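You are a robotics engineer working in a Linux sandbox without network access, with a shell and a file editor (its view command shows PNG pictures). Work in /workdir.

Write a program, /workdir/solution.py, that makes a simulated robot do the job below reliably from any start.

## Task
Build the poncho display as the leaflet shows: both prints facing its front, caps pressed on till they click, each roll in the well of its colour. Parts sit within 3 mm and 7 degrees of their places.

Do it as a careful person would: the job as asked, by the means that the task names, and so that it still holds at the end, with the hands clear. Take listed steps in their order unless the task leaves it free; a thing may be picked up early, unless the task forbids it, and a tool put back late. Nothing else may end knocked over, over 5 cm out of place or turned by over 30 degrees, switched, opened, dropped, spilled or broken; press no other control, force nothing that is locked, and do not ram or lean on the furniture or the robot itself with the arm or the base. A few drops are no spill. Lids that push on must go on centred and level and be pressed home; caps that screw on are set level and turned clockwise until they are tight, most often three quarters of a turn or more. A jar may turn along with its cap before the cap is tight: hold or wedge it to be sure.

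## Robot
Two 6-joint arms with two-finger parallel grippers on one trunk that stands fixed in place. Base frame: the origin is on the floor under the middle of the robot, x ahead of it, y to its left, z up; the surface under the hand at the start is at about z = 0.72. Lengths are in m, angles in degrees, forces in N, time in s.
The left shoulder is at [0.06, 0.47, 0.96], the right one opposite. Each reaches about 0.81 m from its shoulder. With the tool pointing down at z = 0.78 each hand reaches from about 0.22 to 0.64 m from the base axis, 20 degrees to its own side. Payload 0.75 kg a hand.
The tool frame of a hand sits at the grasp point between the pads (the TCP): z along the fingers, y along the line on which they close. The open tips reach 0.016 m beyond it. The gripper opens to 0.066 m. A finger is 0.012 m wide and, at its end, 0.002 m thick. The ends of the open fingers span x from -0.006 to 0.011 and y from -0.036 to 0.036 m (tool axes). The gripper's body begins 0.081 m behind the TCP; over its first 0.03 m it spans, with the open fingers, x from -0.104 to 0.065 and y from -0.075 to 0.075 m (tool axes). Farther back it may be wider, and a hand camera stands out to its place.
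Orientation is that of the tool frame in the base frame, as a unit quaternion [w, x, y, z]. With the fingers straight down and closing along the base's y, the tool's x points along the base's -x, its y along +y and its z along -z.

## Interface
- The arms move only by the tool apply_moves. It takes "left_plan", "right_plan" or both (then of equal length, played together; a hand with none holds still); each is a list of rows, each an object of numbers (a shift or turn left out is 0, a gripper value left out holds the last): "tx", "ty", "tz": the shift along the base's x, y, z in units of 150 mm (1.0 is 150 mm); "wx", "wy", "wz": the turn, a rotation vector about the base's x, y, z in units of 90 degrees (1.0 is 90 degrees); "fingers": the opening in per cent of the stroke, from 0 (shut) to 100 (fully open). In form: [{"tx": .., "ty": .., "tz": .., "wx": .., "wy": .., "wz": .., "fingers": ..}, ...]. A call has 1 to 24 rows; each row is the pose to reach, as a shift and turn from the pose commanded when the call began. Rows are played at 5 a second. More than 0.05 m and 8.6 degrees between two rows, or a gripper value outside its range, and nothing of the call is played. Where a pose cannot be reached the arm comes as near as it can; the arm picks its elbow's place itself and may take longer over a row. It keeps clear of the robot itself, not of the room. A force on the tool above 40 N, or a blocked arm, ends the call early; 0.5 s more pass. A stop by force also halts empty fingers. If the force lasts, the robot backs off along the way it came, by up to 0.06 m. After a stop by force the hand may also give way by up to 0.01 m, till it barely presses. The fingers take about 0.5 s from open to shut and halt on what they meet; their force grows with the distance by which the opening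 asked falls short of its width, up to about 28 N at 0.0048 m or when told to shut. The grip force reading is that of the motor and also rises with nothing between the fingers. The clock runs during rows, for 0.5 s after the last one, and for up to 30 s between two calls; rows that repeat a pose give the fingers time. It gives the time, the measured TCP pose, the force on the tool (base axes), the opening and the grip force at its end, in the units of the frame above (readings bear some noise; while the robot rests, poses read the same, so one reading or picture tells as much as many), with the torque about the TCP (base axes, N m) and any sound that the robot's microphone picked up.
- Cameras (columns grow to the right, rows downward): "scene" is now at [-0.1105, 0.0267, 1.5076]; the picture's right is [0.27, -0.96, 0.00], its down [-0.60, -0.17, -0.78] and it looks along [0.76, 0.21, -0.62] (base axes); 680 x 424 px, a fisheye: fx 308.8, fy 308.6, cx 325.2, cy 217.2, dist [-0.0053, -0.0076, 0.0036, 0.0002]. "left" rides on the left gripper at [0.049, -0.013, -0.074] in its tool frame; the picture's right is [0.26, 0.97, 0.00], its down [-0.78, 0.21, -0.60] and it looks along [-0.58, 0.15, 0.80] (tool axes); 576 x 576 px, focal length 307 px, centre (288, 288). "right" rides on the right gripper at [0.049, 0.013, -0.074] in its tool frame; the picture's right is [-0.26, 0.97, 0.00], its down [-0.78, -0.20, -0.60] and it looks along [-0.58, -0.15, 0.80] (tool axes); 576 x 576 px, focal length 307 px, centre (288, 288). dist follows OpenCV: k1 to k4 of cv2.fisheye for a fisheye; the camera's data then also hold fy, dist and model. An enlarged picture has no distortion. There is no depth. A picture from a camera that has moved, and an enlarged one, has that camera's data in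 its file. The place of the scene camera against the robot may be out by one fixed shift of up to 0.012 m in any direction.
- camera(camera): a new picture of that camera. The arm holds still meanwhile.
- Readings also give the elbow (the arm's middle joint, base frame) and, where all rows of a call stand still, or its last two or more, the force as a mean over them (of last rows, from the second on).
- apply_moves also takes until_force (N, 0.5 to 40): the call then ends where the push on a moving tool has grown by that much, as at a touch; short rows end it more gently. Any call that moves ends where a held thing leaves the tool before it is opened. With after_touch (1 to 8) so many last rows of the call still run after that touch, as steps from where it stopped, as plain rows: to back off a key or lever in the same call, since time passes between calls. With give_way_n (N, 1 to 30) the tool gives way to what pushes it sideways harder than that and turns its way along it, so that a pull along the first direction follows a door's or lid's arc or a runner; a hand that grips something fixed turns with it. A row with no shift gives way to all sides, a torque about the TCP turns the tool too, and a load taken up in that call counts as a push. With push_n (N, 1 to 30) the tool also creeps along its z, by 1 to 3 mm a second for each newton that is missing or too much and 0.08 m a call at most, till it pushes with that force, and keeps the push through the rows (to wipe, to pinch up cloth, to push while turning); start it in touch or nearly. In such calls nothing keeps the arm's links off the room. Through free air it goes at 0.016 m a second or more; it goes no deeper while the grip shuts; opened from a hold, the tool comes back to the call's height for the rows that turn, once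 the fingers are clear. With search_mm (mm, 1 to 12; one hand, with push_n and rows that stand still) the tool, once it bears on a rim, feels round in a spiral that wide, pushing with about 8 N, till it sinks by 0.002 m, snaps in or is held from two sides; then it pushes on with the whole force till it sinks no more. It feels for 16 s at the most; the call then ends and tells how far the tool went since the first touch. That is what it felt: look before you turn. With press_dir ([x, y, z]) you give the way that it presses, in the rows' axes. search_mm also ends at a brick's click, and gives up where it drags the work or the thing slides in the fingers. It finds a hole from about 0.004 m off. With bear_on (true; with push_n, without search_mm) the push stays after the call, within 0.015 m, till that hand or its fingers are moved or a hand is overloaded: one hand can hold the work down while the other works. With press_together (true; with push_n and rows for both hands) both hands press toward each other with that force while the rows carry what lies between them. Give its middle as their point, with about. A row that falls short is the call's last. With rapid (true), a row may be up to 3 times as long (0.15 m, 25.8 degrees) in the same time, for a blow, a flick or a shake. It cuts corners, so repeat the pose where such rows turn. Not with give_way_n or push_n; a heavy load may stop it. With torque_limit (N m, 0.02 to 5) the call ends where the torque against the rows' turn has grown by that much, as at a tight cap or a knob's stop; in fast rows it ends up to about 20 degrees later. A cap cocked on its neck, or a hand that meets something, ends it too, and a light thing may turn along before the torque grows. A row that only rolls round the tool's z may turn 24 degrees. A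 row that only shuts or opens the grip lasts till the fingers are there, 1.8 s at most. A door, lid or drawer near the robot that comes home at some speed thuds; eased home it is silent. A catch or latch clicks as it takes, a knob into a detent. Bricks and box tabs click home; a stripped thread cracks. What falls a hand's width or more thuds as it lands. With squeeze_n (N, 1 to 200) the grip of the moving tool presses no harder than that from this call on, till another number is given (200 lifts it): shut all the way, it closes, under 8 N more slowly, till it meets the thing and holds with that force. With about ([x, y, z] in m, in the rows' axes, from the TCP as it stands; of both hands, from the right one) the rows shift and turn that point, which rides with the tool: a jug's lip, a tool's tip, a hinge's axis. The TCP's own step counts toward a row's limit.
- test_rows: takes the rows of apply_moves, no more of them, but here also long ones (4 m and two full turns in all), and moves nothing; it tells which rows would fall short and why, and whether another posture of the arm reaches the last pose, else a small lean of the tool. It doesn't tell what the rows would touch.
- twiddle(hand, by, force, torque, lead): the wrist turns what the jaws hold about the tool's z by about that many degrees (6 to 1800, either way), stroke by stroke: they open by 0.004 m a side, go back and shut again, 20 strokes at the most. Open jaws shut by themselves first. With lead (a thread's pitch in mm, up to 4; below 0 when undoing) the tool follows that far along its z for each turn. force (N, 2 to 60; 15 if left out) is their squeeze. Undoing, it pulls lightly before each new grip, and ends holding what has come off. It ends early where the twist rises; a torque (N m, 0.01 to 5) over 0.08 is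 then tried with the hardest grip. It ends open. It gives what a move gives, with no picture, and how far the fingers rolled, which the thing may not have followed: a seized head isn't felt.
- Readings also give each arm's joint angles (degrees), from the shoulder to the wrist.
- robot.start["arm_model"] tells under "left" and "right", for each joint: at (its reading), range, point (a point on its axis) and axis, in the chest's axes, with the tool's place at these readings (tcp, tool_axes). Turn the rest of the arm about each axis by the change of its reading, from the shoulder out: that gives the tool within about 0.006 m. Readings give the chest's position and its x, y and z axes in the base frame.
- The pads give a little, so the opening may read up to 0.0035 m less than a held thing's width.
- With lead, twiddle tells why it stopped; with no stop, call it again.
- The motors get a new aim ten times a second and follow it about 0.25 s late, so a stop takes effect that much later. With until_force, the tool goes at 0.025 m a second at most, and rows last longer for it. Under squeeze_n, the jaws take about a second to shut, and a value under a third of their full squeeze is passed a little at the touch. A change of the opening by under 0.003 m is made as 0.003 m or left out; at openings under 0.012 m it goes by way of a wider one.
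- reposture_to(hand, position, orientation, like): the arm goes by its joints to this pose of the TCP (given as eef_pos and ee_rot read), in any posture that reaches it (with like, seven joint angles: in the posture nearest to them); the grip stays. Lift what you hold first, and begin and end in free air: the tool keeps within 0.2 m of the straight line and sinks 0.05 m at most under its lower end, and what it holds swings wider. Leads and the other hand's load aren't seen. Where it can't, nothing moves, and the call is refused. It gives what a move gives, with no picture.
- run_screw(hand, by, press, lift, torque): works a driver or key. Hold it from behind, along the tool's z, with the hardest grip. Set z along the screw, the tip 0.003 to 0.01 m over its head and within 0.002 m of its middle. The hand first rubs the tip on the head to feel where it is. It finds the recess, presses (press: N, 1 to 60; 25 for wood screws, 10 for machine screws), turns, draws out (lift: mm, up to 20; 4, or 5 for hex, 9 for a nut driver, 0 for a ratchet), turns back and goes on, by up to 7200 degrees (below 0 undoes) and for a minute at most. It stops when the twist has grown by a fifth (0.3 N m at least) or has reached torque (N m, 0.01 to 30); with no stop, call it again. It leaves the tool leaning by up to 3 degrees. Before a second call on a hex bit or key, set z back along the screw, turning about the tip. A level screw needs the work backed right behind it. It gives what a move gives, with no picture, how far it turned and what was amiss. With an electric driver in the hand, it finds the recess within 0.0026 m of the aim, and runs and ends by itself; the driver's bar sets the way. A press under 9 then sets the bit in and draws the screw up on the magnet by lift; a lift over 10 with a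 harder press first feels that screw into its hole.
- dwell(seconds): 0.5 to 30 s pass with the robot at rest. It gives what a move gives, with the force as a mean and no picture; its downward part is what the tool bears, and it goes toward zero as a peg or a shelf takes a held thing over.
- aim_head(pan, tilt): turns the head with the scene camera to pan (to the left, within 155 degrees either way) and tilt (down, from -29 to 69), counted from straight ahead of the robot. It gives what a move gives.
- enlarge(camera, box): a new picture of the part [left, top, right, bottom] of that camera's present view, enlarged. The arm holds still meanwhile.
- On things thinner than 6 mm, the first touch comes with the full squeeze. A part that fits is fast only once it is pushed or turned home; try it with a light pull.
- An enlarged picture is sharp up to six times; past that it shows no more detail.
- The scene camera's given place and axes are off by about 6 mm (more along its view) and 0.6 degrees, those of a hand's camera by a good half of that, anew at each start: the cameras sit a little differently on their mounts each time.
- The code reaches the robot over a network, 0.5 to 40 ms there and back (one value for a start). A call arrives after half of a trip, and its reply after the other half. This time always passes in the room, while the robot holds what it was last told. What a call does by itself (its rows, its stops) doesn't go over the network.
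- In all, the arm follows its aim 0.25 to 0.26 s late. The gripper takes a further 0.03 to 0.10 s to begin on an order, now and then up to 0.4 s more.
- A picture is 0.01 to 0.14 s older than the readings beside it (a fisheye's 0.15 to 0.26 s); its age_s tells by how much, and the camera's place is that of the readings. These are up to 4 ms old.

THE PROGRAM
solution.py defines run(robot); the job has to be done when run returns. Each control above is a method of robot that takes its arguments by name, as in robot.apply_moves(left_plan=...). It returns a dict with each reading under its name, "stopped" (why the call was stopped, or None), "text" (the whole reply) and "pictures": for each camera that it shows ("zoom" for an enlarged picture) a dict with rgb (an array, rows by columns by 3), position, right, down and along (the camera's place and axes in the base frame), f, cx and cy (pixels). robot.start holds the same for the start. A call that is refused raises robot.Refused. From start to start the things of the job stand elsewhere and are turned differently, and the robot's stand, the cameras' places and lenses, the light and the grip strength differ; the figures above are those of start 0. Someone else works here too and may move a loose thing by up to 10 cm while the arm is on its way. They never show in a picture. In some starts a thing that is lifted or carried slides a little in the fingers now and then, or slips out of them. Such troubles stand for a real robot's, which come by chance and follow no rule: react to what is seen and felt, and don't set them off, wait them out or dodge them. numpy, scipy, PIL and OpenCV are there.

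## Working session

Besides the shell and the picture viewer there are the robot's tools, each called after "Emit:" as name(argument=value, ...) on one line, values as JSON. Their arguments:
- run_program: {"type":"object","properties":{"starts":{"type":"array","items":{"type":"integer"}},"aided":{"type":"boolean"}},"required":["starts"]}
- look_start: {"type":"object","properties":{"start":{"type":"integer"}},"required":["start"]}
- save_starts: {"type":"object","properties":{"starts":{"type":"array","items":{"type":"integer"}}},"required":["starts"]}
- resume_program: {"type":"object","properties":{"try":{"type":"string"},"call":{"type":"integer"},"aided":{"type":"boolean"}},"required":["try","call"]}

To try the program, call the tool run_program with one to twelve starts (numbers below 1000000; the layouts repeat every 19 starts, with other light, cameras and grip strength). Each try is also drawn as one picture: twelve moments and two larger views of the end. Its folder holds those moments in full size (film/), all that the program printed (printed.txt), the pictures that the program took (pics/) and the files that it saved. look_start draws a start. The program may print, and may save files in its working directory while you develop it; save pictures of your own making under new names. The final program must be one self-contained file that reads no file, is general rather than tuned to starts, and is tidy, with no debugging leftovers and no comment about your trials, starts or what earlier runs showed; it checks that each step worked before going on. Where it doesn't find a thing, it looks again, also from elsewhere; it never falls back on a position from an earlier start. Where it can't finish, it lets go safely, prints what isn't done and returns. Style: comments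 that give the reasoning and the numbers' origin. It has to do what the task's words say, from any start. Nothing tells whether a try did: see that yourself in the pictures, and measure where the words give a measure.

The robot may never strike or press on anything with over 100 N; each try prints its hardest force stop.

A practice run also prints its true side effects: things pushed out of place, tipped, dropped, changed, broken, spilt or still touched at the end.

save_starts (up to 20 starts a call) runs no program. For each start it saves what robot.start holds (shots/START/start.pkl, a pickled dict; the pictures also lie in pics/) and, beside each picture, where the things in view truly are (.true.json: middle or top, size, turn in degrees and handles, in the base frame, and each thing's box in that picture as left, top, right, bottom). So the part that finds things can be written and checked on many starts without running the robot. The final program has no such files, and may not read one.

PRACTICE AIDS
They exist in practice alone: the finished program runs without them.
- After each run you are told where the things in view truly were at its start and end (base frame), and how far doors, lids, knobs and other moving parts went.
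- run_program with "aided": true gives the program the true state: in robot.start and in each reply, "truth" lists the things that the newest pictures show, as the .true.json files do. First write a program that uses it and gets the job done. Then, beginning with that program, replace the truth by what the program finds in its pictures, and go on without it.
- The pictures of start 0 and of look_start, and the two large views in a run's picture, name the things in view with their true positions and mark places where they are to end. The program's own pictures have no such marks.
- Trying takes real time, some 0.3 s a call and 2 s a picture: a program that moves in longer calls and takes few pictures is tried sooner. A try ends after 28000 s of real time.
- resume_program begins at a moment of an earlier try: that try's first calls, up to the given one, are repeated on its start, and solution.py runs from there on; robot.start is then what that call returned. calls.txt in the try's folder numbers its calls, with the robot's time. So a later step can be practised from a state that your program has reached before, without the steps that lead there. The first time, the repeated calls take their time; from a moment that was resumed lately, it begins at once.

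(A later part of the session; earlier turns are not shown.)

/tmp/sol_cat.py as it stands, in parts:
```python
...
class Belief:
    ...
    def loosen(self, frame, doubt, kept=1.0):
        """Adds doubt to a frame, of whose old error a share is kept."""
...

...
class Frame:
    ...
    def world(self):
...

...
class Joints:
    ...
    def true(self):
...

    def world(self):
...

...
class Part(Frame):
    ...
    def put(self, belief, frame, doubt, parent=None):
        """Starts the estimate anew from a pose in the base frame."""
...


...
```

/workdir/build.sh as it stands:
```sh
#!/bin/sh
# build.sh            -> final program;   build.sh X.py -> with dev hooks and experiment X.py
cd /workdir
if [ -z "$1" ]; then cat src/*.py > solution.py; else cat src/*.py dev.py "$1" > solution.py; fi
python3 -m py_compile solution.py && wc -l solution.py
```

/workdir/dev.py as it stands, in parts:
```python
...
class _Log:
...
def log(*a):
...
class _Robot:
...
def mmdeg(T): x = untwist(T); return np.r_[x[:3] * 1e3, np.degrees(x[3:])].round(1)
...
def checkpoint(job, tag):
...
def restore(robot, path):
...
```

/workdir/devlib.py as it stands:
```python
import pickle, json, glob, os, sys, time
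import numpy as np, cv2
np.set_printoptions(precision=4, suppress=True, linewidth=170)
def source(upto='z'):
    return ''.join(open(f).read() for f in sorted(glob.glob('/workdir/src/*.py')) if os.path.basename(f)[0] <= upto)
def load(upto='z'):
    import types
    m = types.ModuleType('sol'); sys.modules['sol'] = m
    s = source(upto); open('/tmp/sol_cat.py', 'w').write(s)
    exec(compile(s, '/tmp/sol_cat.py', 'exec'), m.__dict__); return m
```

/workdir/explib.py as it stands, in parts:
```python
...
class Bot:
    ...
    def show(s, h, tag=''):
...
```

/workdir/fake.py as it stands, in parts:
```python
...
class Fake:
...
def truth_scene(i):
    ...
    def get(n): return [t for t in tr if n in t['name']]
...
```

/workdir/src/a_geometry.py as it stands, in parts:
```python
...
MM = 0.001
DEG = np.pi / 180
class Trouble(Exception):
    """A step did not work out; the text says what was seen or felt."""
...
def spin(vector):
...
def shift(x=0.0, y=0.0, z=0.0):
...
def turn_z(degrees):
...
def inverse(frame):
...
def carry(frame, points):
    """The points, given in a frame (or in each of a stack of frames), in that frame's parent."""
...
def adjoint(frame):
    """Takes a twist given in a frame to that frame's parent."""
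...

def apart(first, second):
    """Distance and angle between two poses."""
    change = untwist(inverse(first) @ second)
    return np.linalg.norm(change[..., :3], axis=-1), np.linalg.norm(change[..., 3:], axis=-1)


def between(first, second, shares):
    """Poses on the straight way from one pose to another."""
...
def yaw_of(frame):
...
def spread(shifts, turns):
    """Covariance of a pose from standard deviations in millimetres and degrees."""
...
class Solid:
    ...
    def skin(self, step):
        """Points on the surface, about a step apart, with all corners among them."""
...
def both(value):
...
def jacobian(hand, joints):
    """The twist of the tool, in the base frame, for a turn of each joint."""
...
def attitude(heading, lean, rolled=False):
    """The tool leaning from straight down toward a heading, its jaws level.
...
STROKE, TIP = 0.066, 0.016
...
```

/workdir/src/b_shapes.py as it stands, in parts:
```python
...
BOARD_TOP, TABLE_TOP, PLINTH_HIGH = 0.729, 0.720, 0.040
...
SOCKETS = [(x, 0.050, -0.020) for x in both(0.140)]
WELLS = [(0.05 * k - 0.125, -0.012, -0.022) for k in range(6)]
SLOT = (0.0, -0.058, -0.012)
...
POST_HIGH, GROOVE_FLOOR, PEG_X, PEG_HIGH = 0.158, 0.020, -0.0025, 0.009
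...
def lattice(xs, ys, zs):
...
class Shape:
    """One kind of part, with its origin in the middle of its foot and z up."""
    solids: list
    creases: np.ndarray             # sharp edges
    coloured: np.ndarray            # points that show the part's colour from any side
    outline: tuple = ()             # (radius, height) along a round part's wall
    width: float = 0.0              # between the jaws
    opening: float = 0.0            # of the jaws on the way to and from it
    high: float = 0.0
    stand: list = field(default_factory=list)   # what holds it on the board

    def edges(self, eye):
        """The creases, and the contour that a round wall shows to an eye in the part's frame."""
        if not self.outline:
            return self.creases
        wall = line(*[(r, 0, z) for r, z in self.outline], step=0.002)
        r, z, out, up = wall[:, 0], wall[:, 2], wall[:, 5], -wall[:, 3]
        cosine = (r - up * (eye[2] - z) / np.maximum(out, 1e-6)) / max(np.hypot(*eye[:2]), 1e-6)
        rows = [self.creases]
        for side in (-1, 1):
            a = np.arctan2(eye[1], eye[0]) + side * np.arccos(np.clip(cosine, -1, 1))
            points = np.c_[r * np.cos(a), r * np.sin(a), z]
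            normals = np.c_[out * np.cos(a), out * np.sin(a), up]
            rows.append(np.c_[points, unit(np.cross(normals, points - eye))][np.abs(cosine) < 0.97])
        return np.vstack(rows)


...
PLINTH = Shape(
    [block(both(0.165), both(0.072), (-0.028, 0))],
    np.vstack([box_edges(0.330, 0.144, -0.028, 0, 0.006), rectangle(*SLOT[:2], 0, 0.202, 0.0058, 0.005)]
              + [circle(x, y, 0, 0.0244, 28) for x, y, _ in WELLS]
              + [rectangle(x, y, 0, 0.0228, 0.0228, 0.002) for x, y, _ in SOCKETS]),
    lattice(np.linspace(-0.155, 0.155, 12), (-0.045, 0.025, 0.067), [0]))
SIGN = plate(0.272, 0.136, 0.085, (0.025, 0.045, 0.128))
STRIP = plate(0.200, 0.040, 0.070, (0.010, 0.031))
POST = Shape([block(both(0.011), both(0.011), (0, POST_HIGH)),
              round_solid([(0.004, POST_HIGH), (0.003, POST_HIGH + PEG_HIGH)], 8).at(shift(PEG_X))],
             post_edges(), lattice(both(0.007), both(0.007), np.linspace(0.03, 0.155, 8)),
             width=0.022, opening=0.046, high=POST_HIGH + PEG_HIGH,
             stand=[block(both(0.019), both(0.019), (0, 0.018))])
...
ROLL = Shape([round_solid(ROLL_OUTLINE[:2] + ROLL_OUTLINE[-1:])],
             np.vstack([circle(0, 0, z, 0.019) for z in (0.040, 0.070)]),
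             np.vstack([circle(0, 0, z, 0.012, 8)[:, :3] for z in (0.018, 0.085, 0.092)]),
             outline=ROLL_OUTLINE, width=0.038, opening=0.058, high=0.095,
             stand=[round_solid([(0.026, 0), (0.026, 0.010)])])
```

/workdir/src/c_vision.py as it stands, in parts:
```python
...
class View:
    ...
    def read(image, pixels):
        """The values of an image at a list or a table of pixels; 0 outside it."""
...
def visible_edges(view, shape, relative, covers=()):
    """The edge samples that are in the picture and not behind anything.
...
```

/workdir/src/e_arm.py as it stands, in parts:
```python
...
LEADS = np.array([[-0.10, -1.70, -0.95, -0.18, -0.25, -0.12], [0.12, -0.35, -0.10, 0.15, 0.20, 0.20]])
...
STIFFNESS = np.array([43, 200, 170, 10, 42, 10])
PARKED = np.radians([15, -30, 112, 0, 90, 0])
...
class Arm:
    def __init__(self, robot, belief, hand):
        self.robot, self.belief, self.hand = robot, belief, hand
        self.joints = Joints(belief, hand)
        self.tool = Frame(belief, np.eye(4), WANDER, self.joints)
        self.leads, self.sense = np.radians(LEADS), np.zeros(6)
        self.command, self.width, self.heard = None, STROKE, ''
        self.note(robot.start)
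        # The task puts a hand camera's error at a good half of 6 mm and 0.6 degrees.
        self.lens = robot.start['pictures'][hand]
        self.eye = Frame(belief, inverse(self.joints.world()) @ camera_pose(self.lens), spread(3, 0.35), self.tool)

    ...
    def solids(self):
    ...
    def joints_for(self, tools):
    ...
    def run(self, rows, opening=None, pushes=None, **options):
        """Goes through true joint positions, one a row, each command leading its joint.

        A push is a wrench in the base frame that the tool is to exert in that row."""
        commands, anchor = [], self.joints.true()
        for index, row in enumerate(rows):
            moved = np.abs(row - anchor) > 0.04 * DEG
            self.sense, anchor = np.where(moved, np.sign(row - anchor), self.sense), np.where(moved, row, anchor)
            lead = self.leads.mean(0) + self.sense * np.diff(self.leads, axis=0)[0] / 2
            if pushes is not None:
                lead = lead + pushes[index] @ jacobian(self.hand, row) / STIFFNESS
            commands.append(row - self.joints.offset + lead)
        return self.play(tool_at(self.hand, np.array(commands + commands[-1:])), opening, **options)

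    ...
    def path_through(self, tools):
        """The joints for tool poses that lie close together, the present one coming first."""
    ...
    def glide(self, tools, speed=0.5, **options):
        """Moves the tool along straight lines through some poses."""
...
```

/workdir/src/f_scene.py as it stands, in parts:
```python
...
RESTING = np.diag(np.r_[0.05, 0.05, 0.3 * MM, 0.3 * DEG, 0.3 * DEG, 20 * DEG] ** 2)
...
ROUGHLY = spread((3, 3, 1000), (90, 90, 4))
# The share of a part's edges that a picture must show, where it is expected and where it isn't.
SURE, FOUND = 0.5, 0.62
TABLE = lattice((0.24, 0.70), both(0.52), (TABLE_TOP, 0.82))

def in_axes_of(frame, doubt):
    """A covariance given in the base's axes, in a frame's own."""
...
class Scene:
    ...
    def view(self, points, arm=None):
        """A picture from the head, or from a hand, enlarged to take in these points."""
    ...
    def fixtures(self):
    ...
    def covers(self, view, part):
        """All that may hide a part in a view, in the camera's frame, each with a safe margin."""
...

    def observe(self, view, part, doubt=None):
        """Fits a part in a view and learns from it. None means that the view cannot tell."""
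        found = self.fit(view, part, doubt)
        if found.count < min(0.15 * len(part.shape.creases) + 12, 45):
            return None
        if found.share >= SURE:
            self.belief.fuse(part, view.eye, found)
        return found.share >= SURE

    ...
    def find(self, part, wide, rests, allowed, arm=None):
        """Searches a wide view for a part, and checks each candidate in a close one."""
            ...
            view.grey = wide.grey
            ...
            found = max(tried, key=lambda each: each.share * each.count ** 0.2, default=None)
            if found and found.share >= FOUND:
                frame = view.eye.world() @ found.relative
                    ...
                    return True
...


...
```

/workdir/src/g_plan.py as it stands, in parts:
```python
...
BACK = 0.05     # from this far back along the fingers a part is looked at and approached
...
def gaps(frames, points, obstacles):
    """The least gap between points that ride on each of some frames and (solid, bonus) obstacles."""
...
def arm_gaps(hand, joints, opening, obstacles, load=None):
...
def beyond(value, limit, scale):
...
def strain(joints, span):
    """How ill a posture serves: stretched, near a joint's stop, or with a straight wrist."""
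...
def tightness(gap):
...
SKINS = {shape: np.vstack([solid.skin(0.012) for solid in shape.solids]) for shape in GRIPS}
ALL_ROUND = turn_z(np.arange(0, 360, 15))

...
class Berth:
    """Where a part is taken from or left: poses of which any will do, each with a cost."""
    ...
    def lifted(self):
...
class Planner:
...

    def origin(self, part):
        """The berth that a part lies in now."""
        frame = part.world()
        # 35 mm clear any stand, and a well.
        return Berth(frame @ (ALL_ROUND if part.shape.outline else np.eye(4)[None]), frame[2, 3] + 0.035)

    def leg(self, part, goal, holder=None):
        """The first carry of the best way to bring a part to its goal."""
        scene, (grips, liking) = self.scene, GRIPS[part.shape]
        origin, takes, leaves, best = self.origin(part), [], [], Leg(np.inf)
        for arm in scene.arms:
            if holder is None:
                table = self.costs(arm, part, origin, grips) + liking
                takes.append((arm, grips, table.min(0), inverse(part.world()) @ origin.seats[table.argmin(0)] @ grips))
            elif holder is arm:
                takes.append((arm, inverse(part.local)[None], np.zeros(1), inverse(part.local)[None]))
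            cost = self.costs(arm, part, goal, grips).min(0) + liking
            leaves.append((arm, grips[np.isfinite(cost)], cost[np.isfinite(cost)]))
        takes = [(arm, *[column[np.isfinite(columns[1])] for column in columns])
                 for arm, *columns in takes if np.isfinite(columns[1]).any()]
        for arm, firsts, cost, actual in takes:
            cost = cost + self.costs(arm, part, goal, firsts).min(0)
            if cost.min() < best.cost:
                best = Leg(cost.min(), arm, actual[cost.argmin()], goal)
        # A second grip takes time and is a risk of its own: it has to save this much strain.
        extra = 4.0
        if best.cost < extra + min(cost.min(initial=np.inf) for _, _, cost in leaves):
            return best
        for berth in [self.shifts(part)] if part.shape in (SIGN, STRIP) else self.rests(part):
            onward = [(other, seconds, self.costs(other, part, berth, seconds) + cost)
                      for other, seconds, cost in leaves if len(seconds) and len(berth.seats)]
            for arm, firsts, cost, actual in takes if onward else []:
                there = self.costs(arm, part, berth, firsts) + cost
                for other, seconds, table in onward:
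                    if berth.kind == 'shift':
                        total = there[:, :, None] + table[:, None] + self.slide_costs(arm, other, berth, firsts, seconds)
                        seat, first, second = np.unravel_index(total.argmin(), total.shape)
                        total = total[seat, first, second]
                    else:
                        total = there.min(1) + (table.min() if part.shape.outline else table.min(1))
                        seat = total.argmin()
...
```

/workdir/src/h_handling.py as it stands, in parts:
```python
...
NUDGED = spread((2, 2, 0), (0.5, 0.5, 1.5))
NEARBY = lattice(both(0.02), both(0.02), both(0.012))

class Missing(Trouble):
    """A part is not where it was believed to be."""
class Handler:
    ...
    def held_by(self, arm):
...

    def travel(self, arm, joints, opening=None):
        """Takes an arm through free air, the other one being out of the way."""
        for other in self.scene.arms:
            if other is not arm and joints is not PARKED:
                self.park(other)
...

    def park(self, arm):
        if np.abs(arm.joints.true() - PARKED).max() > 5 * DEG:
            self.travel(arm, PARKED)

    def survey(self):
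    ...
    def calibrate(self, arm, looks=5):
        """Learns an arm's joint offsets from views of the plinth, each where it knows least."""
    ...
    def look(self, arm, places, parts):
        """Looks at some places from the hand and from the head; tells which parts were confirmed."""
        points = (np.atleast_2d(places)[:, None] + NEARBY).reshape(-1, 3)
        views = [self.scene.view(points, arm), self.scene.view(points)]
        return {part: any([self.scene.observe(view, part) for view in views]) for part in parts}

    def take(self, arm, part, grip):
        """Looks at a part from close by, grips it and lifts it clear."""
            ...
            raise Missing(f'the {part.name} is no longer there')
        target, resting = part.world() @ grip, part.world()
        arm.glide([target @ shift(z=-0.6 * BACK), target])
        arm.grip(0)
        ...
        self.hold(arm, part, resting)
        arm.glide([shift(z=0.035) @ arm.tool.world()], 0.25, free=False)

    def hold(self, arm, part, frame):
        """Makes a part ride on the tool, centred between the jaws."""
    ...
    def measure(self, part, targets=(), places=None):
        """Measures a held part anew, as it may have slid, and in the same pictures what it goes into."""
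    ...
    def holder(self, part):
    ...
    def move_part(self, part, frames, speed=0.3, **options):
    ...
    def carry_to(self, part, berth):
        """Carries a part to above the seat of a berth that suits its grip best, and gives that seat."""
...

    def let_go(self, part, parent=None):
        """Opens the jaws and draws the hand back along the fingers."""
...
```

```bash
cd /workdir; for s in 5 9 13; do ls -l --time-style=full-iso runs/012_start$s/pics/*.png | awk '{print $7, $9}' | sort | sed -n '1p;4p;20p;40p;$p'; ls -l --time-style=full-iso runs/012_start$s/ | awk '{print $7,$9}' | sort; done; ls runs/012_start5/pics/*.png | wc -l; ls /tmp
```

```text
00:00:00.000000000 runs/012_start5/pics/000_left.png
00:00:00.000000000 runs/012_start5/pics/004_scene.png
00:00:00.000000000 runs/012_start5/pics/024_zoom.png
00:00:00.000000000 runs/012_start5/pics/077_zoom.png
00:00:00.000000000 runs/012_start5/pics/146_zoom.png
 
00:00:00.000000000 calls.txt
00:00:00.000000000 film.png
15:09:20.016411877 solution.py
15:09:20.648351648 printed.txt
15:11:05.292351648 ck_29_cal.pkl
15:11:37.892351648 ck_39_over.pkl
15:16:25.171503972 pics
15:16:25.740351648 dev.pkl
15:16:25.748351648 dev.txt
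15:16:39.432351648 film
00:00:00.000000000 runs/012_start9/pics/000_left.png
00:00:00.000000000 runs/012_start9/pics/004_scene.png
00:00:00.000000000 runs/012_start9/pics/024_zoom.png
00:00:00.000000000 runs/012_start9/pics/077_zoom.png
00:00:00.000000000 runs/012_start9/pics/148_zoom.png
 
00:00:00.000000000 calls.txt
00:00:00.000000000 film.png
15:09:20.568525155 solution.py
15:09:21.206089468 printed.txt
15:11:02.436351648 ck_28_cal.pkl
15:11:38.368351648 ck_39_over.pkl
15:16:50.025816469 pics
15:16:50.576351648 dev.pkl
15:16:50.580351648 dev.txt
15:17:04.016351648 film
00:00:00.000000000 runs/012_start13/pics/000_left.png
00:00:00.000000000 runs/012_start13/pics/004_scene.png
00:00:00.000000000 runs/012_start13/pics/023_zoom.png
00:00:00.000000000 runs/012_start13/pics/076_zoom.png
00:00:00.000000000 runs/012_start13/pics/147_zoom.png
 
00:00:00.000000000 calls.txt
00:00:00.000000000 film.png
15:09:19.240894671 solution.py
15:09:19.866642931 printed.txt
15:11:01.168351648 ck_30_cal.pkl
15:11:32.176351648 ck_40_over.pkl
15:16:28.057580821 pics
15:16:28.728351648 dev.pkl
15:16:28.732351648 dev.txt
15:16:41.284351648 film
70
bash_jobs.1000
bash_tool_919d34cb-ca39-4bb8-9353-dfe6213239f1
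sol_cat.py
```

```bash
cd /workdir; python3 rep.py 012_start5 4 400 23 24 25 26 27 28 39 40
```

```text
(no output)
```

View /workdir/pics/m.png

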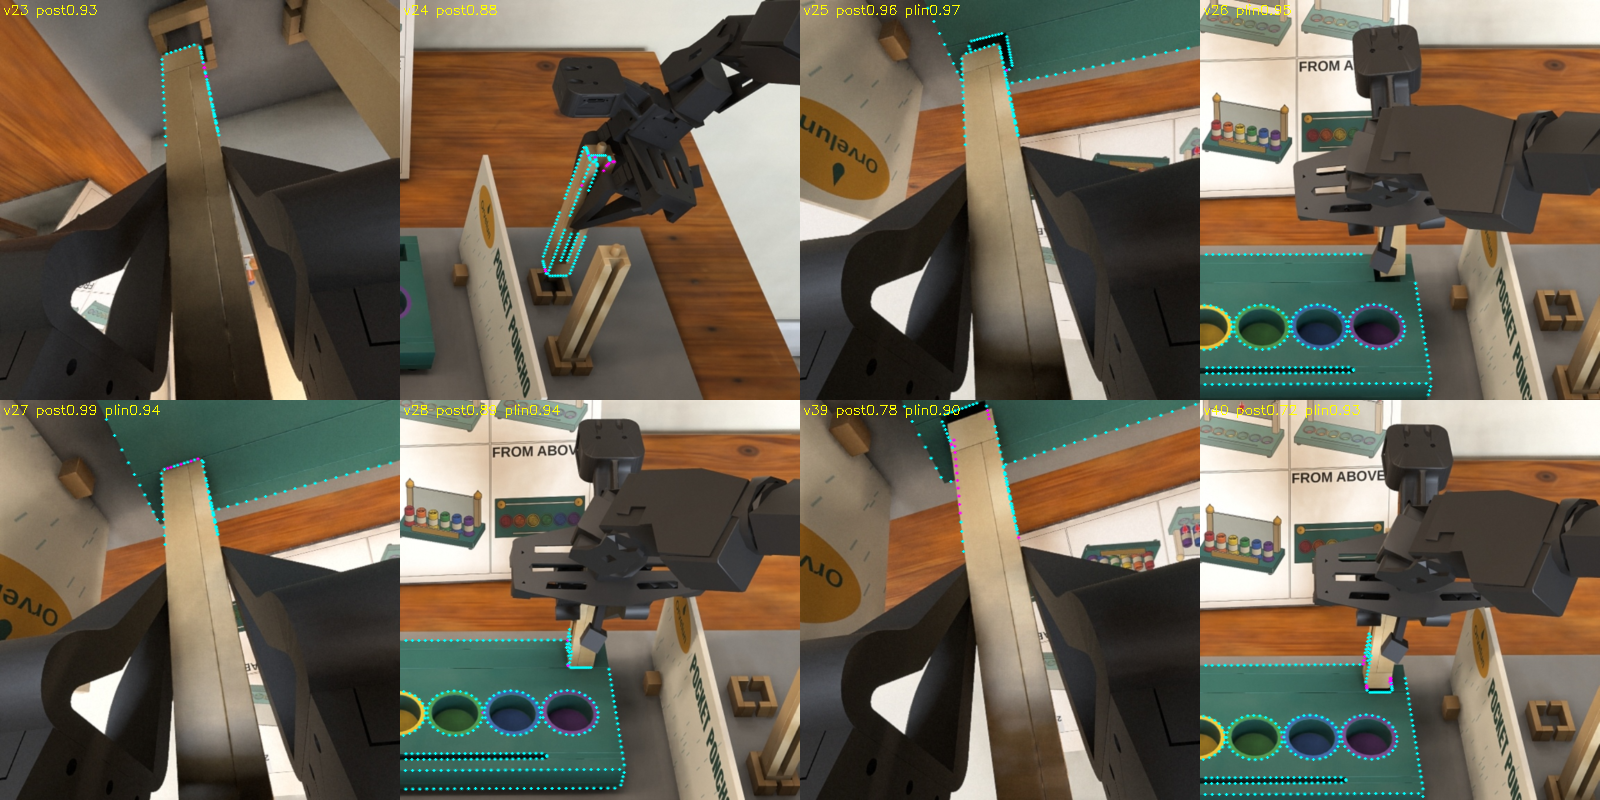

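```bash
cd /workdir; python3 - <<'E'
import json,numpy as np
for i in range(19):
    tr=json.load(open(f'shots/{i}/pics/000_scene.true.json'))['things']
    g=lambda n:[t for t in tr if n in t['name']][0]
    p,b=g('plinth'),g('board')
    print(i,'T' if p['yaw']>0 else 'N','board',b['centre'][:2],b['yaw'],'plinth',p['centre'][:2],p['yaw'],'rel',(np.array(p['centre'])-b['centre'])[:2].round(3))
E
```

```text
0 T board [0.45, -0.013] -91.0 plinth [0.493, 0.007] 82.0 rel [0.043 0.02 ]
1 N board [0.45, 0.044] -91.0 plinth [0.522, 0.04] -91.0 rel [ 0.072 -0.004]
2 T board [0.398, 0.012] -91.0 plinth [0.456, 0.043] 84.0 rel [0.058 0.031]
3 T board [0.454, 0.04] -92.0 plinth [0.487, 0.055] 75.0 rel [0.033 0.015]
4 N board [0.493, -0.042] -90.0 plinth [0.543, -0.042] -90.0 rel [0.05 0.  ]
5 N board [0.389, -0.01] -90.0 plinth [0.439, -0.01] -90.0 rel [0.05 0.  ]
6 T board [0.4, 0.01] -90.0 plinth [0.496, 0.037] 104.0 rel [0.096 0.027]
7 N board [0.44, 0.093] -90.0 plinth [0.486, 0.116] -60.0 rel [0.046 0.023]
8 N board [0.5, 0.01] -90.0 plinth [0.55, 0.01] -90.0 rel [0.05 0.  ]
9 N board [0.396, 0.012] -91.0 plinth [0.446, 0.01] -91.0 rel [ 0.05  -0.002]
10 N board [0.395, 0.055] -91.0 plinth [0.419, 0.04] -90.0 rel [ 0.024 -0.015]
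11 T board [0.45, 0.002] -91.0 plinth [0.479, 0.024] 73.0 rel [0.029 0.022]
12 N board [0.442, -0.052] -89.0 plinth [0.548, -0.01] -88.0 rel [0.106 0.042]
13 N board [0.404, -0.01] -91.0 plinth [0.454, -0.01] -91.0 rel [0.05 0.  ]
14 T board [0.504, 0.048] -90.0 plinth [0.567, 0.033] 70.0 rel [ 0.063 -0.015]
15 N board [0.39, -0.017] -89.0 plinth [0.46, -0.039] -86.0 rel [ 0.07  -0.022]
16 N board [0.454, 0.018] -92.0 plinth [0.504, 0.016] -92.0 rel [ 0.05  -0.002]
17 T board [0.392, 0.0] -91.0 plinth [0.489, -0.006] 109.0 rel [ 0.097 -0.006]
18 N board [0.488, -0.11] -90.0 plinth [0.599, -0.077] -94.0 rel [0.111 0.033]
```

```bash
cd /workdir; python3 - <<'E'
p='src/a_geometry.py'; s=open(p).read()
s=s.replace('''def apart(first''','''def wrench(point, force):
    return np.r_[force, np.cross(point, force)]


def apart(first''')
open(p,'w').write(s)

p='src/g_plan.py'; s=open(p).read()
a=s.index("    def origin(self, part):"); b=s.index("    def leg(self")
s=s[:a]+'''    def origin(self, part):
        """The berth that a part lies in now; it is lifted until it is clear of all around it."""
        frame, lifts = part.world(), np.arange(0.03, 0.2, 0.005)
        clear = gaps(shift(z=lifts) @ frame, SKINS[part.shape], self.obstacles(but=part)) > 0.011
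        return Berth(frame @ (ALL_ROUND if part.shape.outline else np.eye(4)[None]),
                     frame[2, 3] + lifts[clear.argmax()])

    def plinth_place(self):
        """The free place, square with the board, in which both arms reach the plinth best."""
        scene, now = self.scene, self.scene.plinth.world()
        board = scene.board.world()
        upright = shift(z=now[2, 3] - board[2, 3]) @ turn_z(180 * round((yaw_of(now) - yaw_of(board)) / 180))
        places = board @ shift(*lattice(np.arange(-0.15, 0.151, 0.005), np.arange(-0.095, 0.096, 0.005), [0]).T) @ upright
        loose = [solid for part in scene.parts[1:] if part.known and part.parent is None for solid in part.solids()]
        obstacles = [(solid, 0) for solid in loose + scene.fixtures()]
        free = gaps(places, PLINTH_SKIN, obstacles) > 0.013
        if scene.strip.parent is None:
            # The gripper's body, 75 mm to each side, has to get at the strip once the sign is up.
            signs = places @ shift(y=SOCKETS[0][1])
            free &= np.abs((inverse(signs) @ scene.strip.world())[:, 1, 3]) > 0.088
        margin = min(gaps(now[None], PLINTH_SKIN, obstacles)[0], 0.006) - 0.002
        for place in sorted(places[free], key=lambda place: np.linalg.norm((place[:2, 3] - HANDY) * (1, 0.7))):
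            if gaps(between(now, place, np.linspace(0, 1, 12)), PLINTH_SKIN, obstacles).min() > margin:
                return place
        return now

    def hook(self, arm, wells):
        """The tool with shut fingers in a well, turned so that it can follow that well along a way."""
        leans = np.array([(heading, lean, rolled) for heading in range(0, 360, 15)
                          for lean in (10, 22, 34, 44) for rolled in (0, 1)])
        # The pads' middle crosses the rim in the well's middle, with the tips 13 mm below it.
        depth = 0.013 / np.cos(leans[:, 1] * DEG)
        hooks = attitude(*leans.T) @ shift(-0.0025, 0, depth - TIP)
        costs = (leans[:, 1] / 30) ** 2 + 0.2 * leans[:, 2]
        obstacles = self.obstacles(arm, self.scene.plinth)
        for tools in (shift(*wells[0]) @ hooks @ shift(z=-BACK), shift(*wells[0]) @ hooks, shift(*wells[-1]) @ hooks):
            joints, span = joints_for(arm.hand, tools)
            costs = costs + strain(joints, span) / 2
        costs += tightness(arm_gaps(arm.hand, joints_for(arm.hand, shift(*wells[0]) @ hooks)[0], 0, obstacles))
        if np.isinf(costs.min()):
            raise Trouble(f'the {arm.hand} hand does not reach the plinth')
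        return hooks[costs.argmin()]

'''+s[b:]
s=s.replace('''ALL_ROUND =''','''PLINTH_SKIN = PLINTH.solids[0].skin(0.015)
# Here both shoulders are 0.6 m away, which leaves a hand free to lean any way it has to.
HANDY = np.array([0.43, 0.0])
ALL_ROUND =''',1)
open(p,'w').write(s)

p='src/b_shapes.py'; s=open(p).read()
s=s.replace('''    stand: list = field(default_factory=list)   # what holds it on the board
''','''    stand: list = field(default_factory=list)   # what holds it on the board
    sure: float = 0.5               # the share of its edges that a picture has to show
''')
s=s.replace('''    lattice(np.linspace(-0.155, 0.155, 12), (-0.045, 0.025, 0.067), [0]))''','''    lattice(np.linspace(-0.155, 0.155, 12), (-0.045, 0.025, 0.067), [0]),
    sure=0.75)      # a shift by one well leaves two thirds of its edges in place''')
open(p,'w').write(s)

p='src/f_scene.py'; s=open(p).read()
s=s.replace('''# The share of a part's edges that a picture must show, where it is expected and where it isn't.
SURE, FOUND = 0.5, 0.62
''','')
s=s.replace("if found.share >= SURE:","if found.share >= part.shape.sure:").replace("return found.share >= SURE","return found.share >= part.shape.sure")
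s=s.replace("if found and found.share >= FOUND:","if found and found.share >= shape.sure + 0.1:")
s=s.replace('''    def observe(self''','''    def in_sight(self, view, part):
        """How many edge samples of a part a view should show."""
        relative = inverse(view.eye.world()) @ part.world()
        return len(visible_edges(view, part.shape, relative, self.covers(view, part)))

    def observe(self''')
open(p,'w').write(s)

p='src/h_handling.py'; s=open(p).read()
s=s.replace('''    def travel(self, arm, joints, opening=None):
        """Takes an arm through free air, the other one being out of the way."""
        for other in self.scene.arms:
            if other is not arm and joints is not PARKED:''','''    def travel(self, arm, joints, opening=None, alone=True):
        """Takes an arm through free air, as a rule with the other one out of the way."""
        for other in self.scene.arms:
            if other is not arm and alone:''')
s=s.replace("self.travel(arm, PARKED)","self.travel(arm, PARKED, alone=False)")
a=s.index("        views = [self.scene.view(points, arm)"); b=s.index("    def take(self")
s=s[:a]+'''        views, seen = [self.scene.view(points, arm), self.scene.view(points)], {}
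        for part in parts:
            # The view that shows more of the part goes first, as it is less easily misled.
            views.sort(key=lambda view: -self.scene.in_sight(view, part))
            seen[part] = any([self.scene.observe(view, part) for view in views])
        return seen

'''+s[b:]
s=s.replace('''        target, resting = part.world() @ grip, part.world()
''','''        target, resting, berth = part.world() @ grip, part.world(), self.planner.origin(part)
''')
s=s.replace("arm.glide([shift(z=0.035) @ arm.tool.world()], 0.25, free=False)","arm.glide([shift(z=berth.clear - resting[2, 3]) @ arm.tool.world()], 0.25, free=False)")
a=s.index("    def let_go(self")
s=s[:a]+'''    def let_go(self, part, seat, parent=None):
        """Opens the jaws, draws the hand back along the fingers and looks whether the part stays."""
        arm = self.holder(part)
        part.put(self.belief, seat, in_axes_of(seat, LEFT_ALONE), parent)
        arm.grip(part.shape.opening)
        arm.glide([arm.tool.world() @ shift(z=-BACK)], free=False)
        if not self.look(arm, part.corners(), [part] if parent is None else [parent, part])[part]:
            raise Missing(f'the {part.name} did not stay where it was put')

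    def lower(self, part, seat):
        """Stands a held part down on a level place."""
        in_plinth = seat[2, 3] > BOARD_TOP + 0.005
        self.measure(part, [self.scene.plinth] * bool(in_plinth), seat[None, :3, 3])
        self.move_part(part, [shift(z=0.008) @ seat, shift(z=-0.002) @ seat], 0.2, free=False)

    def slide_grip(self, part, grip):
        """Moves the jaws along a plate that stands on its edge; ajar, they keep it from falling."""
        arm, frame = self.holder(part), part.world()
        arm.grip(part.shape.width + 0.005)
        arm.glide([frame @ grip], 0.35)
        arm.grip(0)
        self.hold(arm, part, frame)
        self.move_part(part, [shift(z=0.03) @ part.world()], 0.25, free=False)

    def bring(self, part, goal):
        """Brings a part to above a goal by as many grips as that takes, and gives the seat to use."""
        for _ in range(4):
            leg = self.planner.leg(part, goal, self.holder(part))
            if np.isinf(leg.cost):
                raise Trouble(f'no hand can bring the {part.name} to its place')
            if not self.holder(part):
                self.take(leg.arm, part, leg.grip)
                self.measure(part)
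            seat = self.carry_to(part, leg.berth)
            if leg.berth is goal:
                return seat
            self.lower(part, seat)
            if leg.berth.kind == 'shift':
                self.slide_grip(part, leg.next_grip)
                self.measure(part)
            else:
                self.let_go(part, seat)
        raise Trouble(f'no grip on the {part.name} serves')

    def slide_plinth(self, goal):
        """Draws the plinth over the board by its two end wells; it is too heavy to be lifted."""
        scene, plinth, hooks = self.scene, self.scene.plinth, {}
        ends = sorted((WELLS[0], WELLS[-1]), key=lambda well: -carry(plinth.world(), np.array([well]))[0, 1])
        for arm, well in zip(scene.arms, np.array(ends)[:, None]):
            hook = self.planner.hook(arm, [carry(frame, well)[0] for frame in (plinth.world(), goal)])
            self.travel(arm, arm.joints_for(shift(*carry(plinth.world(), well)[0]) @ hook @ shift(z=-BACK)), 0,
                        alone=not hooks)
            self.belief.loosen(plinth, in_axes_of(plinth.world(), NUDGED))
            if not self.look(arm, carry(plinth.world(), well + lattice(both(0.06), both(0.06), [0])), [plinth])[plinth]:
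                raise Missing('the plinth is no longer there')
            hooks[arm] = well, shift(*carry(plinth.world(), well)[0]) @ hook
            arm.glide([hooks[arm][1]], 0.3)
        # The fingers have play in the wells, so a first pull ends up to a centimetre short.
        for _ in range(3):
            if np.linalg.norm(carry(goal, np.array(ends)) - carry(plinth.world(), np.array(ends)), axis=1).max() < 0.005:
                break
            hooks = self.pull(hooks, goal)
        for arm in hooks:
            arm.ease_off()
        for arm in hooks:
            arm.glide([arm.tool.world() @ shift(z=-BACK)], 0.3, free=False)
        self.find_slid_plinth(plinth.world())

    def pull(self, hooks, goal):
        """Both hands advance by turns, a centimetre at a time, pulling harder while they lag."""
        plinth = self.scene.plinth
        start = plinth.world()
        longest = max(np.linalg.norm(carry(goal, well) - carry(start, well)) for well, _ in hooks.values())
        share, lag, tools = 0.0, 0.0, {}
        for _ in range(int(longest / 0.01) + 12):
            if share == 1 and lag < 0.003:
                break
            share = min(1.0, share + 0.01 / longest * (lag < 0.012))
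            frame, lag = between(start, goal, share), 0.0
            for arm, (well, tool) in hooks.items():
                tools[arm] = well, shift(*(carry(frame, well) - carry(start, well))[0]) @ tool
                lag = max(lag, arm.insist(tools[arm][1]))
        self.find_slid_plinth(between(start, goal, share))
        return tools

    def find_slid_plinth(self, frame):
        plinth = self.scene.plinth
        plinth.put(self.belief, frame, in_axes_of(frame, spread((9, 9, 0.3), (0.2, 0.2, 3))))
        if not self.scene.observe(self.scene.view(plinth.corners()), plinth):
            raise Missing('the plinth did not follow the hands')
'''
s=s.replace('''NEARBY = ''','''# Likewise for a part that has just been let go, and may have stopped short of its seat.
LEFT_ALONE = spread((1.5, 1.5, 5), (1.5, 1.5, 2.5))
NEARBY = ''',1)
open(p,'w').write(s)

p='src/e_arm.py'; s=open(p).read()
s=s.replace('''        self.leads, self.sense = np.radians(LEADS), np.zeros(6)
''','''        self.leads, self.sense, self.effort = np.radians(LEADS), np.zeros(6), np.zeros(6)
''')
s=s.replace("lead = self.leads.mean(0) + self.sense * np.diff(self.leads, axis=0)[0] / 2","lead = self.leads.mean(0) + self.sense * np.diff(self.leads, axis=0)[0] / 2 + self.effort")
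s+='''
    def insist(self, tool):
        """Steps toward a pose against a load; gives the lag, by which the next step leads more."""
        goal = self.joints_for(tool)
        commanded = self.command
        self.run([goal])
        miss = goal - self.joints.true()
        rates = adjoint(shift(*-tool[:3, 3])) @ jacobian(self.hand, goal)
        if np.linalg.norm(np.linalg.solve(rates.T, (self.effort + 0.6 * miss) * STIFFNESS)[:3]) < 22:
            self.effort = self.effort + 0.6 * miss
        return np.linalg.norm((rates @ miss)[:2])

    def ease_off(self):
        """Stops pulling and stays where it is."""
        self.effort, self.sense = np.zeros(6), np.zeros(6)
        self.run([self.joints.true()])
'''
s=s.replace("        commanded = self.command\n","")
open(p,'w').write(s)
E
cat > src/i_fitting.py <<'E'


# ------------------------------------------------------------------- fitting parts together

@dataclass
class Tuck:
    """A way into a close fit: tipped, a part's low corner finds the hole and then its walls.

    The walls hold the part while it is set upright, so the arm needs to be true only to 2 mm.
    All but the last figure are pairs, for the part's x and y."""
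    corner: np.ndarray              # of the foot
    tilt: np.ndarray                # degrees by which the top leans that way
    inset: np.ndarray               # how far short of the wall the corner comes down
    beyond: np.ndarray              # how far past the wall the soft arm is then sent
    sink: float                     # how far below the rim it is sent meanwhile

    def pose(self, height, across=(-1, -1), tipped=(1, 1)):
        """The part against the rim: across runs from the inset (-1) to beyond the wall (1)."""
        side = np.multiply(across, np.where(np.greater(across, 0), self.beyond, self.inset))
        x, y = np.radians(self.tilt * tipped)
        return pose(spin([-y, x, 0]), np.r_[self.corner + side, height]) @ shift(*-self.corner)

    def poses(self):
        """One for each row: down, then to the wall and upright, first in x and then in y."""
        state, rows = np.array([HOVER, -1, -1, 1, 1]), []

        def go(count, **changes):
            end = np.array([changes.get(name, value) for name, value in zip(('z', 'x', 'y', 'tip_x', 'tip_y'), state)])
            rows.extend(np.linspace(state, end, count + 1)[1:])
            state[:] = end

        go(6, z=-self.sink)
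        for axis, tilt in zip('xy', self.tilt):
            if tilt:
                go(5, **{axis: 1})
                go(int(abs(tilt) / 1.6) + 3, **{'tip_' + axis: 0})
        go(4, z=-self.sink - 0.003, x=0.3, y=0.3)
        return np.array([self.pose(row[0], row[1:3], row[3:]) for row in rows])


def mirrored(corner, tilt, inset, beyond, sink):
    """The tuck toward each corner; lengths are given in millimetres."""
    signs = itertools.product(*[(1, -1) if each else (1,) for each in tilt])
    return [Tuck(np.multiply(corner, sign) * MM, np.multiply(tilt, sign), np.multiply(inset, sign) * MM,
                 np.multiply(beyond, sign) * MM, sink * MM) for sign in signs]


HOVER = 0.007
TUCKS = {
    POST: mirrored((11, 11), (10, 10), (3, 3), (3.5, 3.5), 4.5),
    # 4 degrees lift the sign's far corner over the peg; the posts give way to it.
    SIGN: mirrored((136, 0), (4, 0), (3, 0), (2, 0), 8),
    STRIP: mirrored((100, 2.5), (1, 15), (2, 1.8), (3, 4.5), 3),
    ROLL: mirrored((19, 0), (8, 0), (3, 0), (3.5, 0), 5) + mirrored((0, 19), (0, 8), (0, 3), (0, 3.5), 5),
}


class Fitter(Handler):
    def tucks_for(self, part, rim):
        """The tucks that the hand and the part have room for, the easiest first."""
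        arm, tucks, grip = self.holder(part), TUCKS[part.shape], inverse(part.local)
        frames = np.array([rim @ tuck.pose(0, (0, 0)) for tuck in tucks])
        joints, span = joints_for(arm.hand, frames @ grip)
        obstacles = self.planner.obstacles(but=part)
        costs = strain(joints, span) + beyond(-arm_gaps(arm.hand, joints, arm.width, obstacles), -0.012, 0.003)
        if part.shape is not SIGN:
            others = [(solid, 0) for other in self.scene.parts[1:] if other.known and other is not part
                      for solid in other.solids()]
            costs += beyond(-gaps(frames, SKINS[part.shape], others), -0.008, 0.002)
        return [tucks[k] for k in np.argsort(costs) if costs[k] < costs.min() + 3] or tucks

    def height_over(self, part, frame):
        """Of the highest point of a part's foot over the origin of a frame."""
        corners = part.shape.solids[0].corners
        return carry(inverse(frame) @ part.world(), corners[corners[:, 2] < MM])[:, 2].max()

    def tuck_in(self, part, rim, depth, targets):
        """Puts a held part into its hole; rim() gives its upright pose with the foot at the rim."""
        arm = self.holder(part)
        tucks = self.tucks_for(part, rim())
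        for attempt in range(6):
            tuck = tucks[attempt // 2 % len(tucks)]
            self.move_part(part, [rim() @ tuck.pose(HOVER + 0.005), rim() @ tuck.pose(HOVER)])
            self.measure(part, targets)
            arm.run(arm.path_through(rim() @ tuck.poses() @ inverse(part.local)))
            if part.shape in (SIGN, STRIP):
                # With one end on the rim, a plate turns in the fingers and the arm cannot tell.
                self.measure(part, targets)
            if self.height_over(part, rim()) < -0.002 and self.push_down(part, rim() @ shift(z=-depth)):
                return
            self.move_part(part, [shift(z=HOVER + 0.005 - self.height_over(part, rim())) @ part.world()], free=False)
        raise Trouble(f'the {part.name} does not go in')

    def push_down(self, part, seat):
        """Slides a part that has entered its hole down to a seat, rocking it if it sticks."""
        arm = self.holder(part)
        self.move_part(part, [shift(z=-0.002) @ seat], 0.2, free=False)
        for force in (4, 8):
            if self.height_over(part, seat) < 0.0025:
                break
            angles = np.linspace(0, 4 * np.pi, 20)
            sway = 0.003 * np.sin(angles / 4)
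            frames = shift(sway * np.cos(angles), sway * np.sin(angles), -0.002) @ seat
            pushes = np.outer(np.minimum(np.sin(angles / 4) * 2, 1), wrench(seat[:3, 3], (0, 0, -force)))
            arm.run(arm.path_through(frames @ inverse(part.local)), pushes=pushes)
        return self.height_over(part, seat) < 0.0035

    def press_on(self, cap, post, seat):
        """Sets a held cap over a post's peg and presses until it clicks."""
        arm, spot = self.holder(cap), inverse(post.world()) @ seat

        def over(height):
            return post.world() @ spot @ shift(z=height)

        for attempt in range(8):
            self.move_part(cap, [over(PEG_HIGH + 0.012)], free=False)
            if attempt % 2 == 0:
                self.move_part(cap, [over(PEG_HIGH + 0.004)], 0.1)
                self.measure(cap, [post], over(0)[None, :3, 3])
            self.move_part(cap, [over(PEG_HIGH + 0.0015)], 0.1)
            log('CAP hover', mmdeg(inverse(over(PEG_HIGH)) @ cap.world()))
            self.move_part(cap, [over(0)], 0.05, free=False)
            log('CAP down', mmdeg(inverse(over(0)) @ cap.world()))
            if self.height_over(cap, over(0)) < PEG_HIGH - 0.002:
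                break
        arm.heard, goal = '', arm.joints_for(over(-0.001) @ inverse(cap.local))
        for force in (6, 11, 16, 21, 26, 31):
            arm.run([goal] * 3, pushes=np.outer(np.linspace(force - 3, force, 3), wrench(seat[:3, 3], (0, 0, -1))))
            log('CAP force', force, mmdeg(inverse(over(0)) @ cap.world()), _Log.last[arm.hand + '_ft_force'], arm.width)
            if 'click' in arm.heard:
                break
        arm.run([arm.joints.true()] * 4, pushes=np.outer(np.linspace(force, 0, 5)[1:], wrench(seat[:3, 3], (0, 0, -1))))
        if 'click' not in arm.heard:
            raise Trouble('the cap does not click')
E
cat > src/j_job.py <<'E'


# --------------------------------------------------------------------------------- the job

class Job(Fitter):
    def __init__(self, robot):
        super().__init__(robot)
        self.seats = {}             # of the parts that are in place, in the plinth's frame

    def nearest(self, parts, place):
        return min((part for part in parts if part not in self.seats),
                   key=lambda part: (self.holder(part) is None, np.linalg.norm(part.world()[:3, 3] - place)))

    def leave(self, part, seat):
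        """Lets go of a part that is in its seat, and makes sure that it sits there."""
        plinth = self.scene.plinth
        self.let_go(part, plinth.world() @ seat, plinth)
        log('LEFT', part.name, mmdeg(inverse(seat) @ part.local))
        self.seats[part] = seat

    def place_plinth(self):
        plinth, goal = self.scene.plinth, self.planner.plinth_place()
        distance, angle = apart(plinth.world(), goal)
        log('PLINTH', plinth.world()[:2, 3], yaw_of(plinth.world()), '->', goal[:2, 3], yaw_of(goal))
        if distance > 0.02 or angle > 5 * DEG:
            self.slide_plinth(goal)
            log('PLINTH now', plinth.world()[:2, 3], yaw_of(plinth.world()))

    def fit_into_plinth(self, part, seat, heights=(0.0,)):
        """A part may be let go some heights above its seat if the hand cannot get down there."""
        plinth, heights = self.scene.plinth, np.array(heights)
        turns = ALL_ROUND if part.shape.outline else np.eye(4)[None]
        seats = plinth.world() @ seat @ (shift(z=heights)[:, None] @ turns).reshape(-1, 4, 4)
        goal = Berth(seats, plinth.world()[2, 3] + 0.014, np.repeat((heights / 0.008) ** 2, len(turns)))
        chosen = inverse(plinth.world()) @ self.bring(part, goal)
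        self.tuck_in(part, lambda: plinth.world() @ shift(z=-chosen[2, 3]) @ chosen, -chosen[2, 3], [plinth])
        self.leave(part, shift(z=seat[2, 3] - chosen[2, 3]) @ chosen)

    def fit_post(self, socket):
        seat = shift(*SOCKETS[socket]) @ turn_z(180 * socket)
        self.fit_into_plinth(self.nearest(self.scene.posts, (self.scene.plinth.world() @ seat)[:3, 3]), seat)

    def fit_sign(self):
        scene, seat = self.scene, shift(y=SOCKETS[0][1], z=SOCKETS[0][2] + GROOVE_FLOOR)
        posts = sorted(scene.posts, key=lambda post: post.local[0, 3])

        def rim():
            tops = np.array([carry(post.world(), np.array([[0, 0, POST_HIGH]]))[0] for post in posts])
            return shift(*tops.mean(0)) @ turn_z(np.degrees(np.arctan2(*(tops[1] - tops[0])[1::-1])))

        # From up to 6 cm above its seat the sign slides down the grooves by itself.
        heights = np.linspace(0, 0.06, 5)
        goal = Berth(scene.plinth.world() @ seat @ shift(z=heights), rim()[2, 3] + 0.022, (heights / 0.025) ** 2)
        chosen = self.bring(scene.sign, goal)
        self.tuck_in(scene.sign, rim, rim()[2, 3] - chosen[2, 3], posts)
        self.leave(scene.sign, seat)

    def fit_cap(self, socket):
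        scene = self.scene
        post = sorted(scene.posts, key=lambda post: post.local[0, 3])[socket]
        top = post.world() @ shift(PEG_X, 0, POST_HIGH)
        cap = self.nearest(scene.caps, top[:3, 3])
        seat = self.bring(cap, Berth(top @ ALL_ROUND, top[2, 3] + PEG_HIGH + 0.014))
        self.press_on(cap, post, seat)
        self.leave(cap, inverse(scene.plinth.world()) @ seat)

    def fit_strip(self):
        self.fit_into_plinth(self.scene.strip, shift(*SLOT))

    def fit_roll(self, well):
        self.fit_into_plinth(self.scene.rolls[well], shift(*WELLS[well]), (0, 0.012))

    def steps(self):
        """The leaflet's steps; within one, the side that is farther from the parts comes first."""
        left_first = 1 if self.scene.plinth.world()[1, 0] < 0 else -1
        sides, wells = range(2)[::left_first], range(6)[::-left_first]
        return ([('plinth within reach', self.place_plinth)]
                + [('post', self.fit_post, side) for side in sides] + [('sign', self.fit_sign)]
                + [('cap', self.fit_cap, side) for side in sides] + [('strip', self.fit_strip)]
                + [('plinth within reach', self.place_plinth)] + [('roll', self.fit_roll, well) for well in wells])
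E
cat > x3.py <<'E'
RESUME = None
def run(robot):
    robot = _Robot(robot)
    try:
        if RESUME: h = restore(robot, RESUME)
        else:
            h = Job(robot); h.survey(); h.done = 0
            for arm in h.scene.arms: h.calibrate(arm, 4)
            checkpoint(h, 'cal')
        steps = h.steps()
        while h.done < len(steps):
            name, f, *a = steps[h.done]; log('STEP', h.done, name, a)
            try: f(*a)
            except Trouble as e:
                log('TROUBLE', _tb.format_exc()[-500:]); print(name, e)
                if name not in ('cap', 'strip', 'roll'): break
                for arm in h.scene.arms:
                    p = h.held_by(arm)
                    if p:
                        p.put(h.belief, p.world(), RESTING); arm.grip(p.shape.opening); arm.glide([arm.tool.world() @ shift(z=-BACK)], free=False); h.seats[p] = None
            h.done += 1; checkpoint(h, f'step{h.done}')
        for arm in h.scene.arms: h.park(arm)
    except Exception:
        log(_tb.format_exc()); print(_tb.format_exc()[-600:])
E
python3 - <<'E'
p='/workdir/dev.py'; s=open(p).read()
s+='''
def _trace(cls, name, fmt):
    f = getattr(cls, name)
    def g(self, *a, **k):
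        t = _time.process_time(); r = f(self, *a, **k); log(name.upper(), fmt(self, r, *a), f'{_time.process_time() - t:.1f}s cpu'); return r
    setattr(cls, name, g)
def _desc(g): return f"x{g[0,3]*1e3:.0f} z{g[2,3]*1e3:.0f} lean{np.degrees(np.arccos(-g[2,2])):.0f} head{np.degrees(np.arctan2(g[1,2],g[0,2])):.0f}{' rolled' if g[2,0]>1e-6 else ''}"
_trace(Planner, 'leg', lambda s, r, part, *a: f'{part.name} cost {r.cost:.1f} ' + (f'{r.arm.hand} {r.berth.kind} [{_desc(r.grip)}]' + (f' -> [{_desc(r.next_grip)}]' if r.next_grip is not None else '') if r.arm else ''))
_trace(Planner, 'hook', lambda s, r, arm, *a: f'{arm.hand} {_desc(r)}')
_trace(Fitter, 'height_over', lambda s, r, part, frame: f'{part.name} {r*1e3:.1f} rel {mmdeg(inverse(frame) @ part.world())}')
_trace(Arm, 'insist', lambda s, r, tool: f'{s.hand} lag {r*1e3:.1f} err {((s.tool.world()[:3,3]-tool[:3,3])*1e3).round(1)} effort {np.degrees(s.effort).round(1)} F {_Log.last[s.hand+"_ft_force"]}')
_trace(Arm, 'grip', lambda s, r, o: f'{s.hand} {o*1e3:.0f} -> {s.width*1e3:.1f}')
'''
open(p,'w').write(s)
E
./build.sh x3.py
cat > t5.py <<'E'
from fake import *
for i in map(int,sys.argv[1:]):
    sc=truth_scene(i); pl=Planner(sc); t=time.time(); g=pl.plinth_place(); P=sc.plinth.world(); B=sc.board.world()
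    ends=sorted((WELLS[0],WELLS[-1]),key=lambda w:-carry(P,np.array([w]))[0,1]); out=[]
    for arm,w in zip(sc.arms,np.array(ends)[:,None]):
        try: h=pl.hook(arm,[carry(f,w)[0] for f in (P,g)]); out.append(f"l{np.degrees(np.arccos(-h[2,2])):.0f} h{np.degrees(np.arctan2(h[1,2],h[0,2])):.0f}")
        except Trouble as e: out.append('FAIL')
    print(i,P[:2,3],round(yaw_of(P)),'->',g[:2,3].round(3),round(yaw_of(g)),'rel',(g-B)[:2,3].round(3),out,f'{time.time()-t:.1f}s')
E
python3 t5.py $(seq 0 18)
```

```text
1984 solution.py
0 [0.493 0.007] 82 -> [ 0.475 -0.003] 89 rel [0.025 0.01 ] ['l10 h-45', 'l10 h45'] 0.2s
1 [0.522 0.04 ] -91 -> [0.44  0.024] -91 rel [-0.01 -0.02] ['l10 h-30', 'l10 h45'] 0.1s
2 [0.456 0.043] 84 -> [0.428 0.001] 89 rel [ 0.03  -0.011] ['l10 h30', 'l10 h45'] 0.1s
3 [0.487 0.055] 75 -> [0.478 0.019] 88 rel [ 0.024 -0.021] ['l10 h-45', 'l10 h45'] 0.2s
4 [ 0.543 -0.042] -90 -> [ 0.483 -0.007] -90 rel [-0.01   0.035] ['l22 h-15', 'l10 h45'] 0.2s
5 [ 0.439 -0.01 ] -90 -> [ 0.429 -0.   ] -90 rel [0.04 0.01] ['l10 h0', 'l10 h0'] 0.1s
6 [0.496 0.037] 104 -> [ 0.43 -0.  ] 90 rel [ 0.03 -0.01] ['l10 h30', 'l22 h15'] 0.1s
7 [0.486 0.116] -60 -> [0.43  0.073] -90 rel [-0.01 -0.02] ['l10 h15', 'l34 h30'] 0.1s
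8 [0.55 0.01] -90 -> [ 0.49 -0.  ] -90 rel [-0.01 -0.01] ['l10 h-30', 'l10 h45'] 0.1s
9 [0.446 0.01 ] -91 -> [0.431 0.001] -91 rel [ 0.035 -0.011] ['l10 h0', 'l10 h0'] 0.1s
10 [0.419 0.04 ] -90 -> [0.43  0.034] -91 rel [ 0.035 -0.021] ['l10 h0', 'l10 h-45'] 0.1s
11 [0.479 0.024] 73 -> [ 0.475 -0.003] 89 rel [ 0.025 -0.005] ['l10 h-45', 'l10 h45'] 0.1s
12 [ 0.548 -0.01 ] -88 -> [ 0.431 -0.017] -89 rel [-0.011  0.035] ['l22 h15', 'l10 h30'] 0.1s
13 [ 0.454 -0.01 ] -91 -> [ 0.429 -0.   ] -91 rel [0.025 0.01 ] ['l10 h0', 'l10 h0'] 0.1s
14 [0.567 0.033] 70 -> [0.529 0.028] 90 rel [ 0.025 -0.02 ] ['l22 h-30', 'l34 h-15'] 0.1s
15 [ 0.46  -0.039] -86 -> [ 0.43  -0.001] -89 rel [0.04  0.016] ['l10 h-60', 'l10 h-45'] 0.1s
16 [0.504 0.016] -92 -> [ 0.443 -0.002] -92 rel [-0.011 -0.02 ] ['l10 h-30', 'l10 h45'] 0.1s
17 [ 0.489 -0.006] 109 -> [ 0.432 -0.001] 89 rel [ 0.04  -0.001] ['l10 h0', 'l22 h0'] 0.1s
18 [ 0.599 -0.077] -94 -> [ 0.478 -0.075] -90 rel [-0.01   0.035] ['FAIL', 'l10 h30'] 0.1s
```

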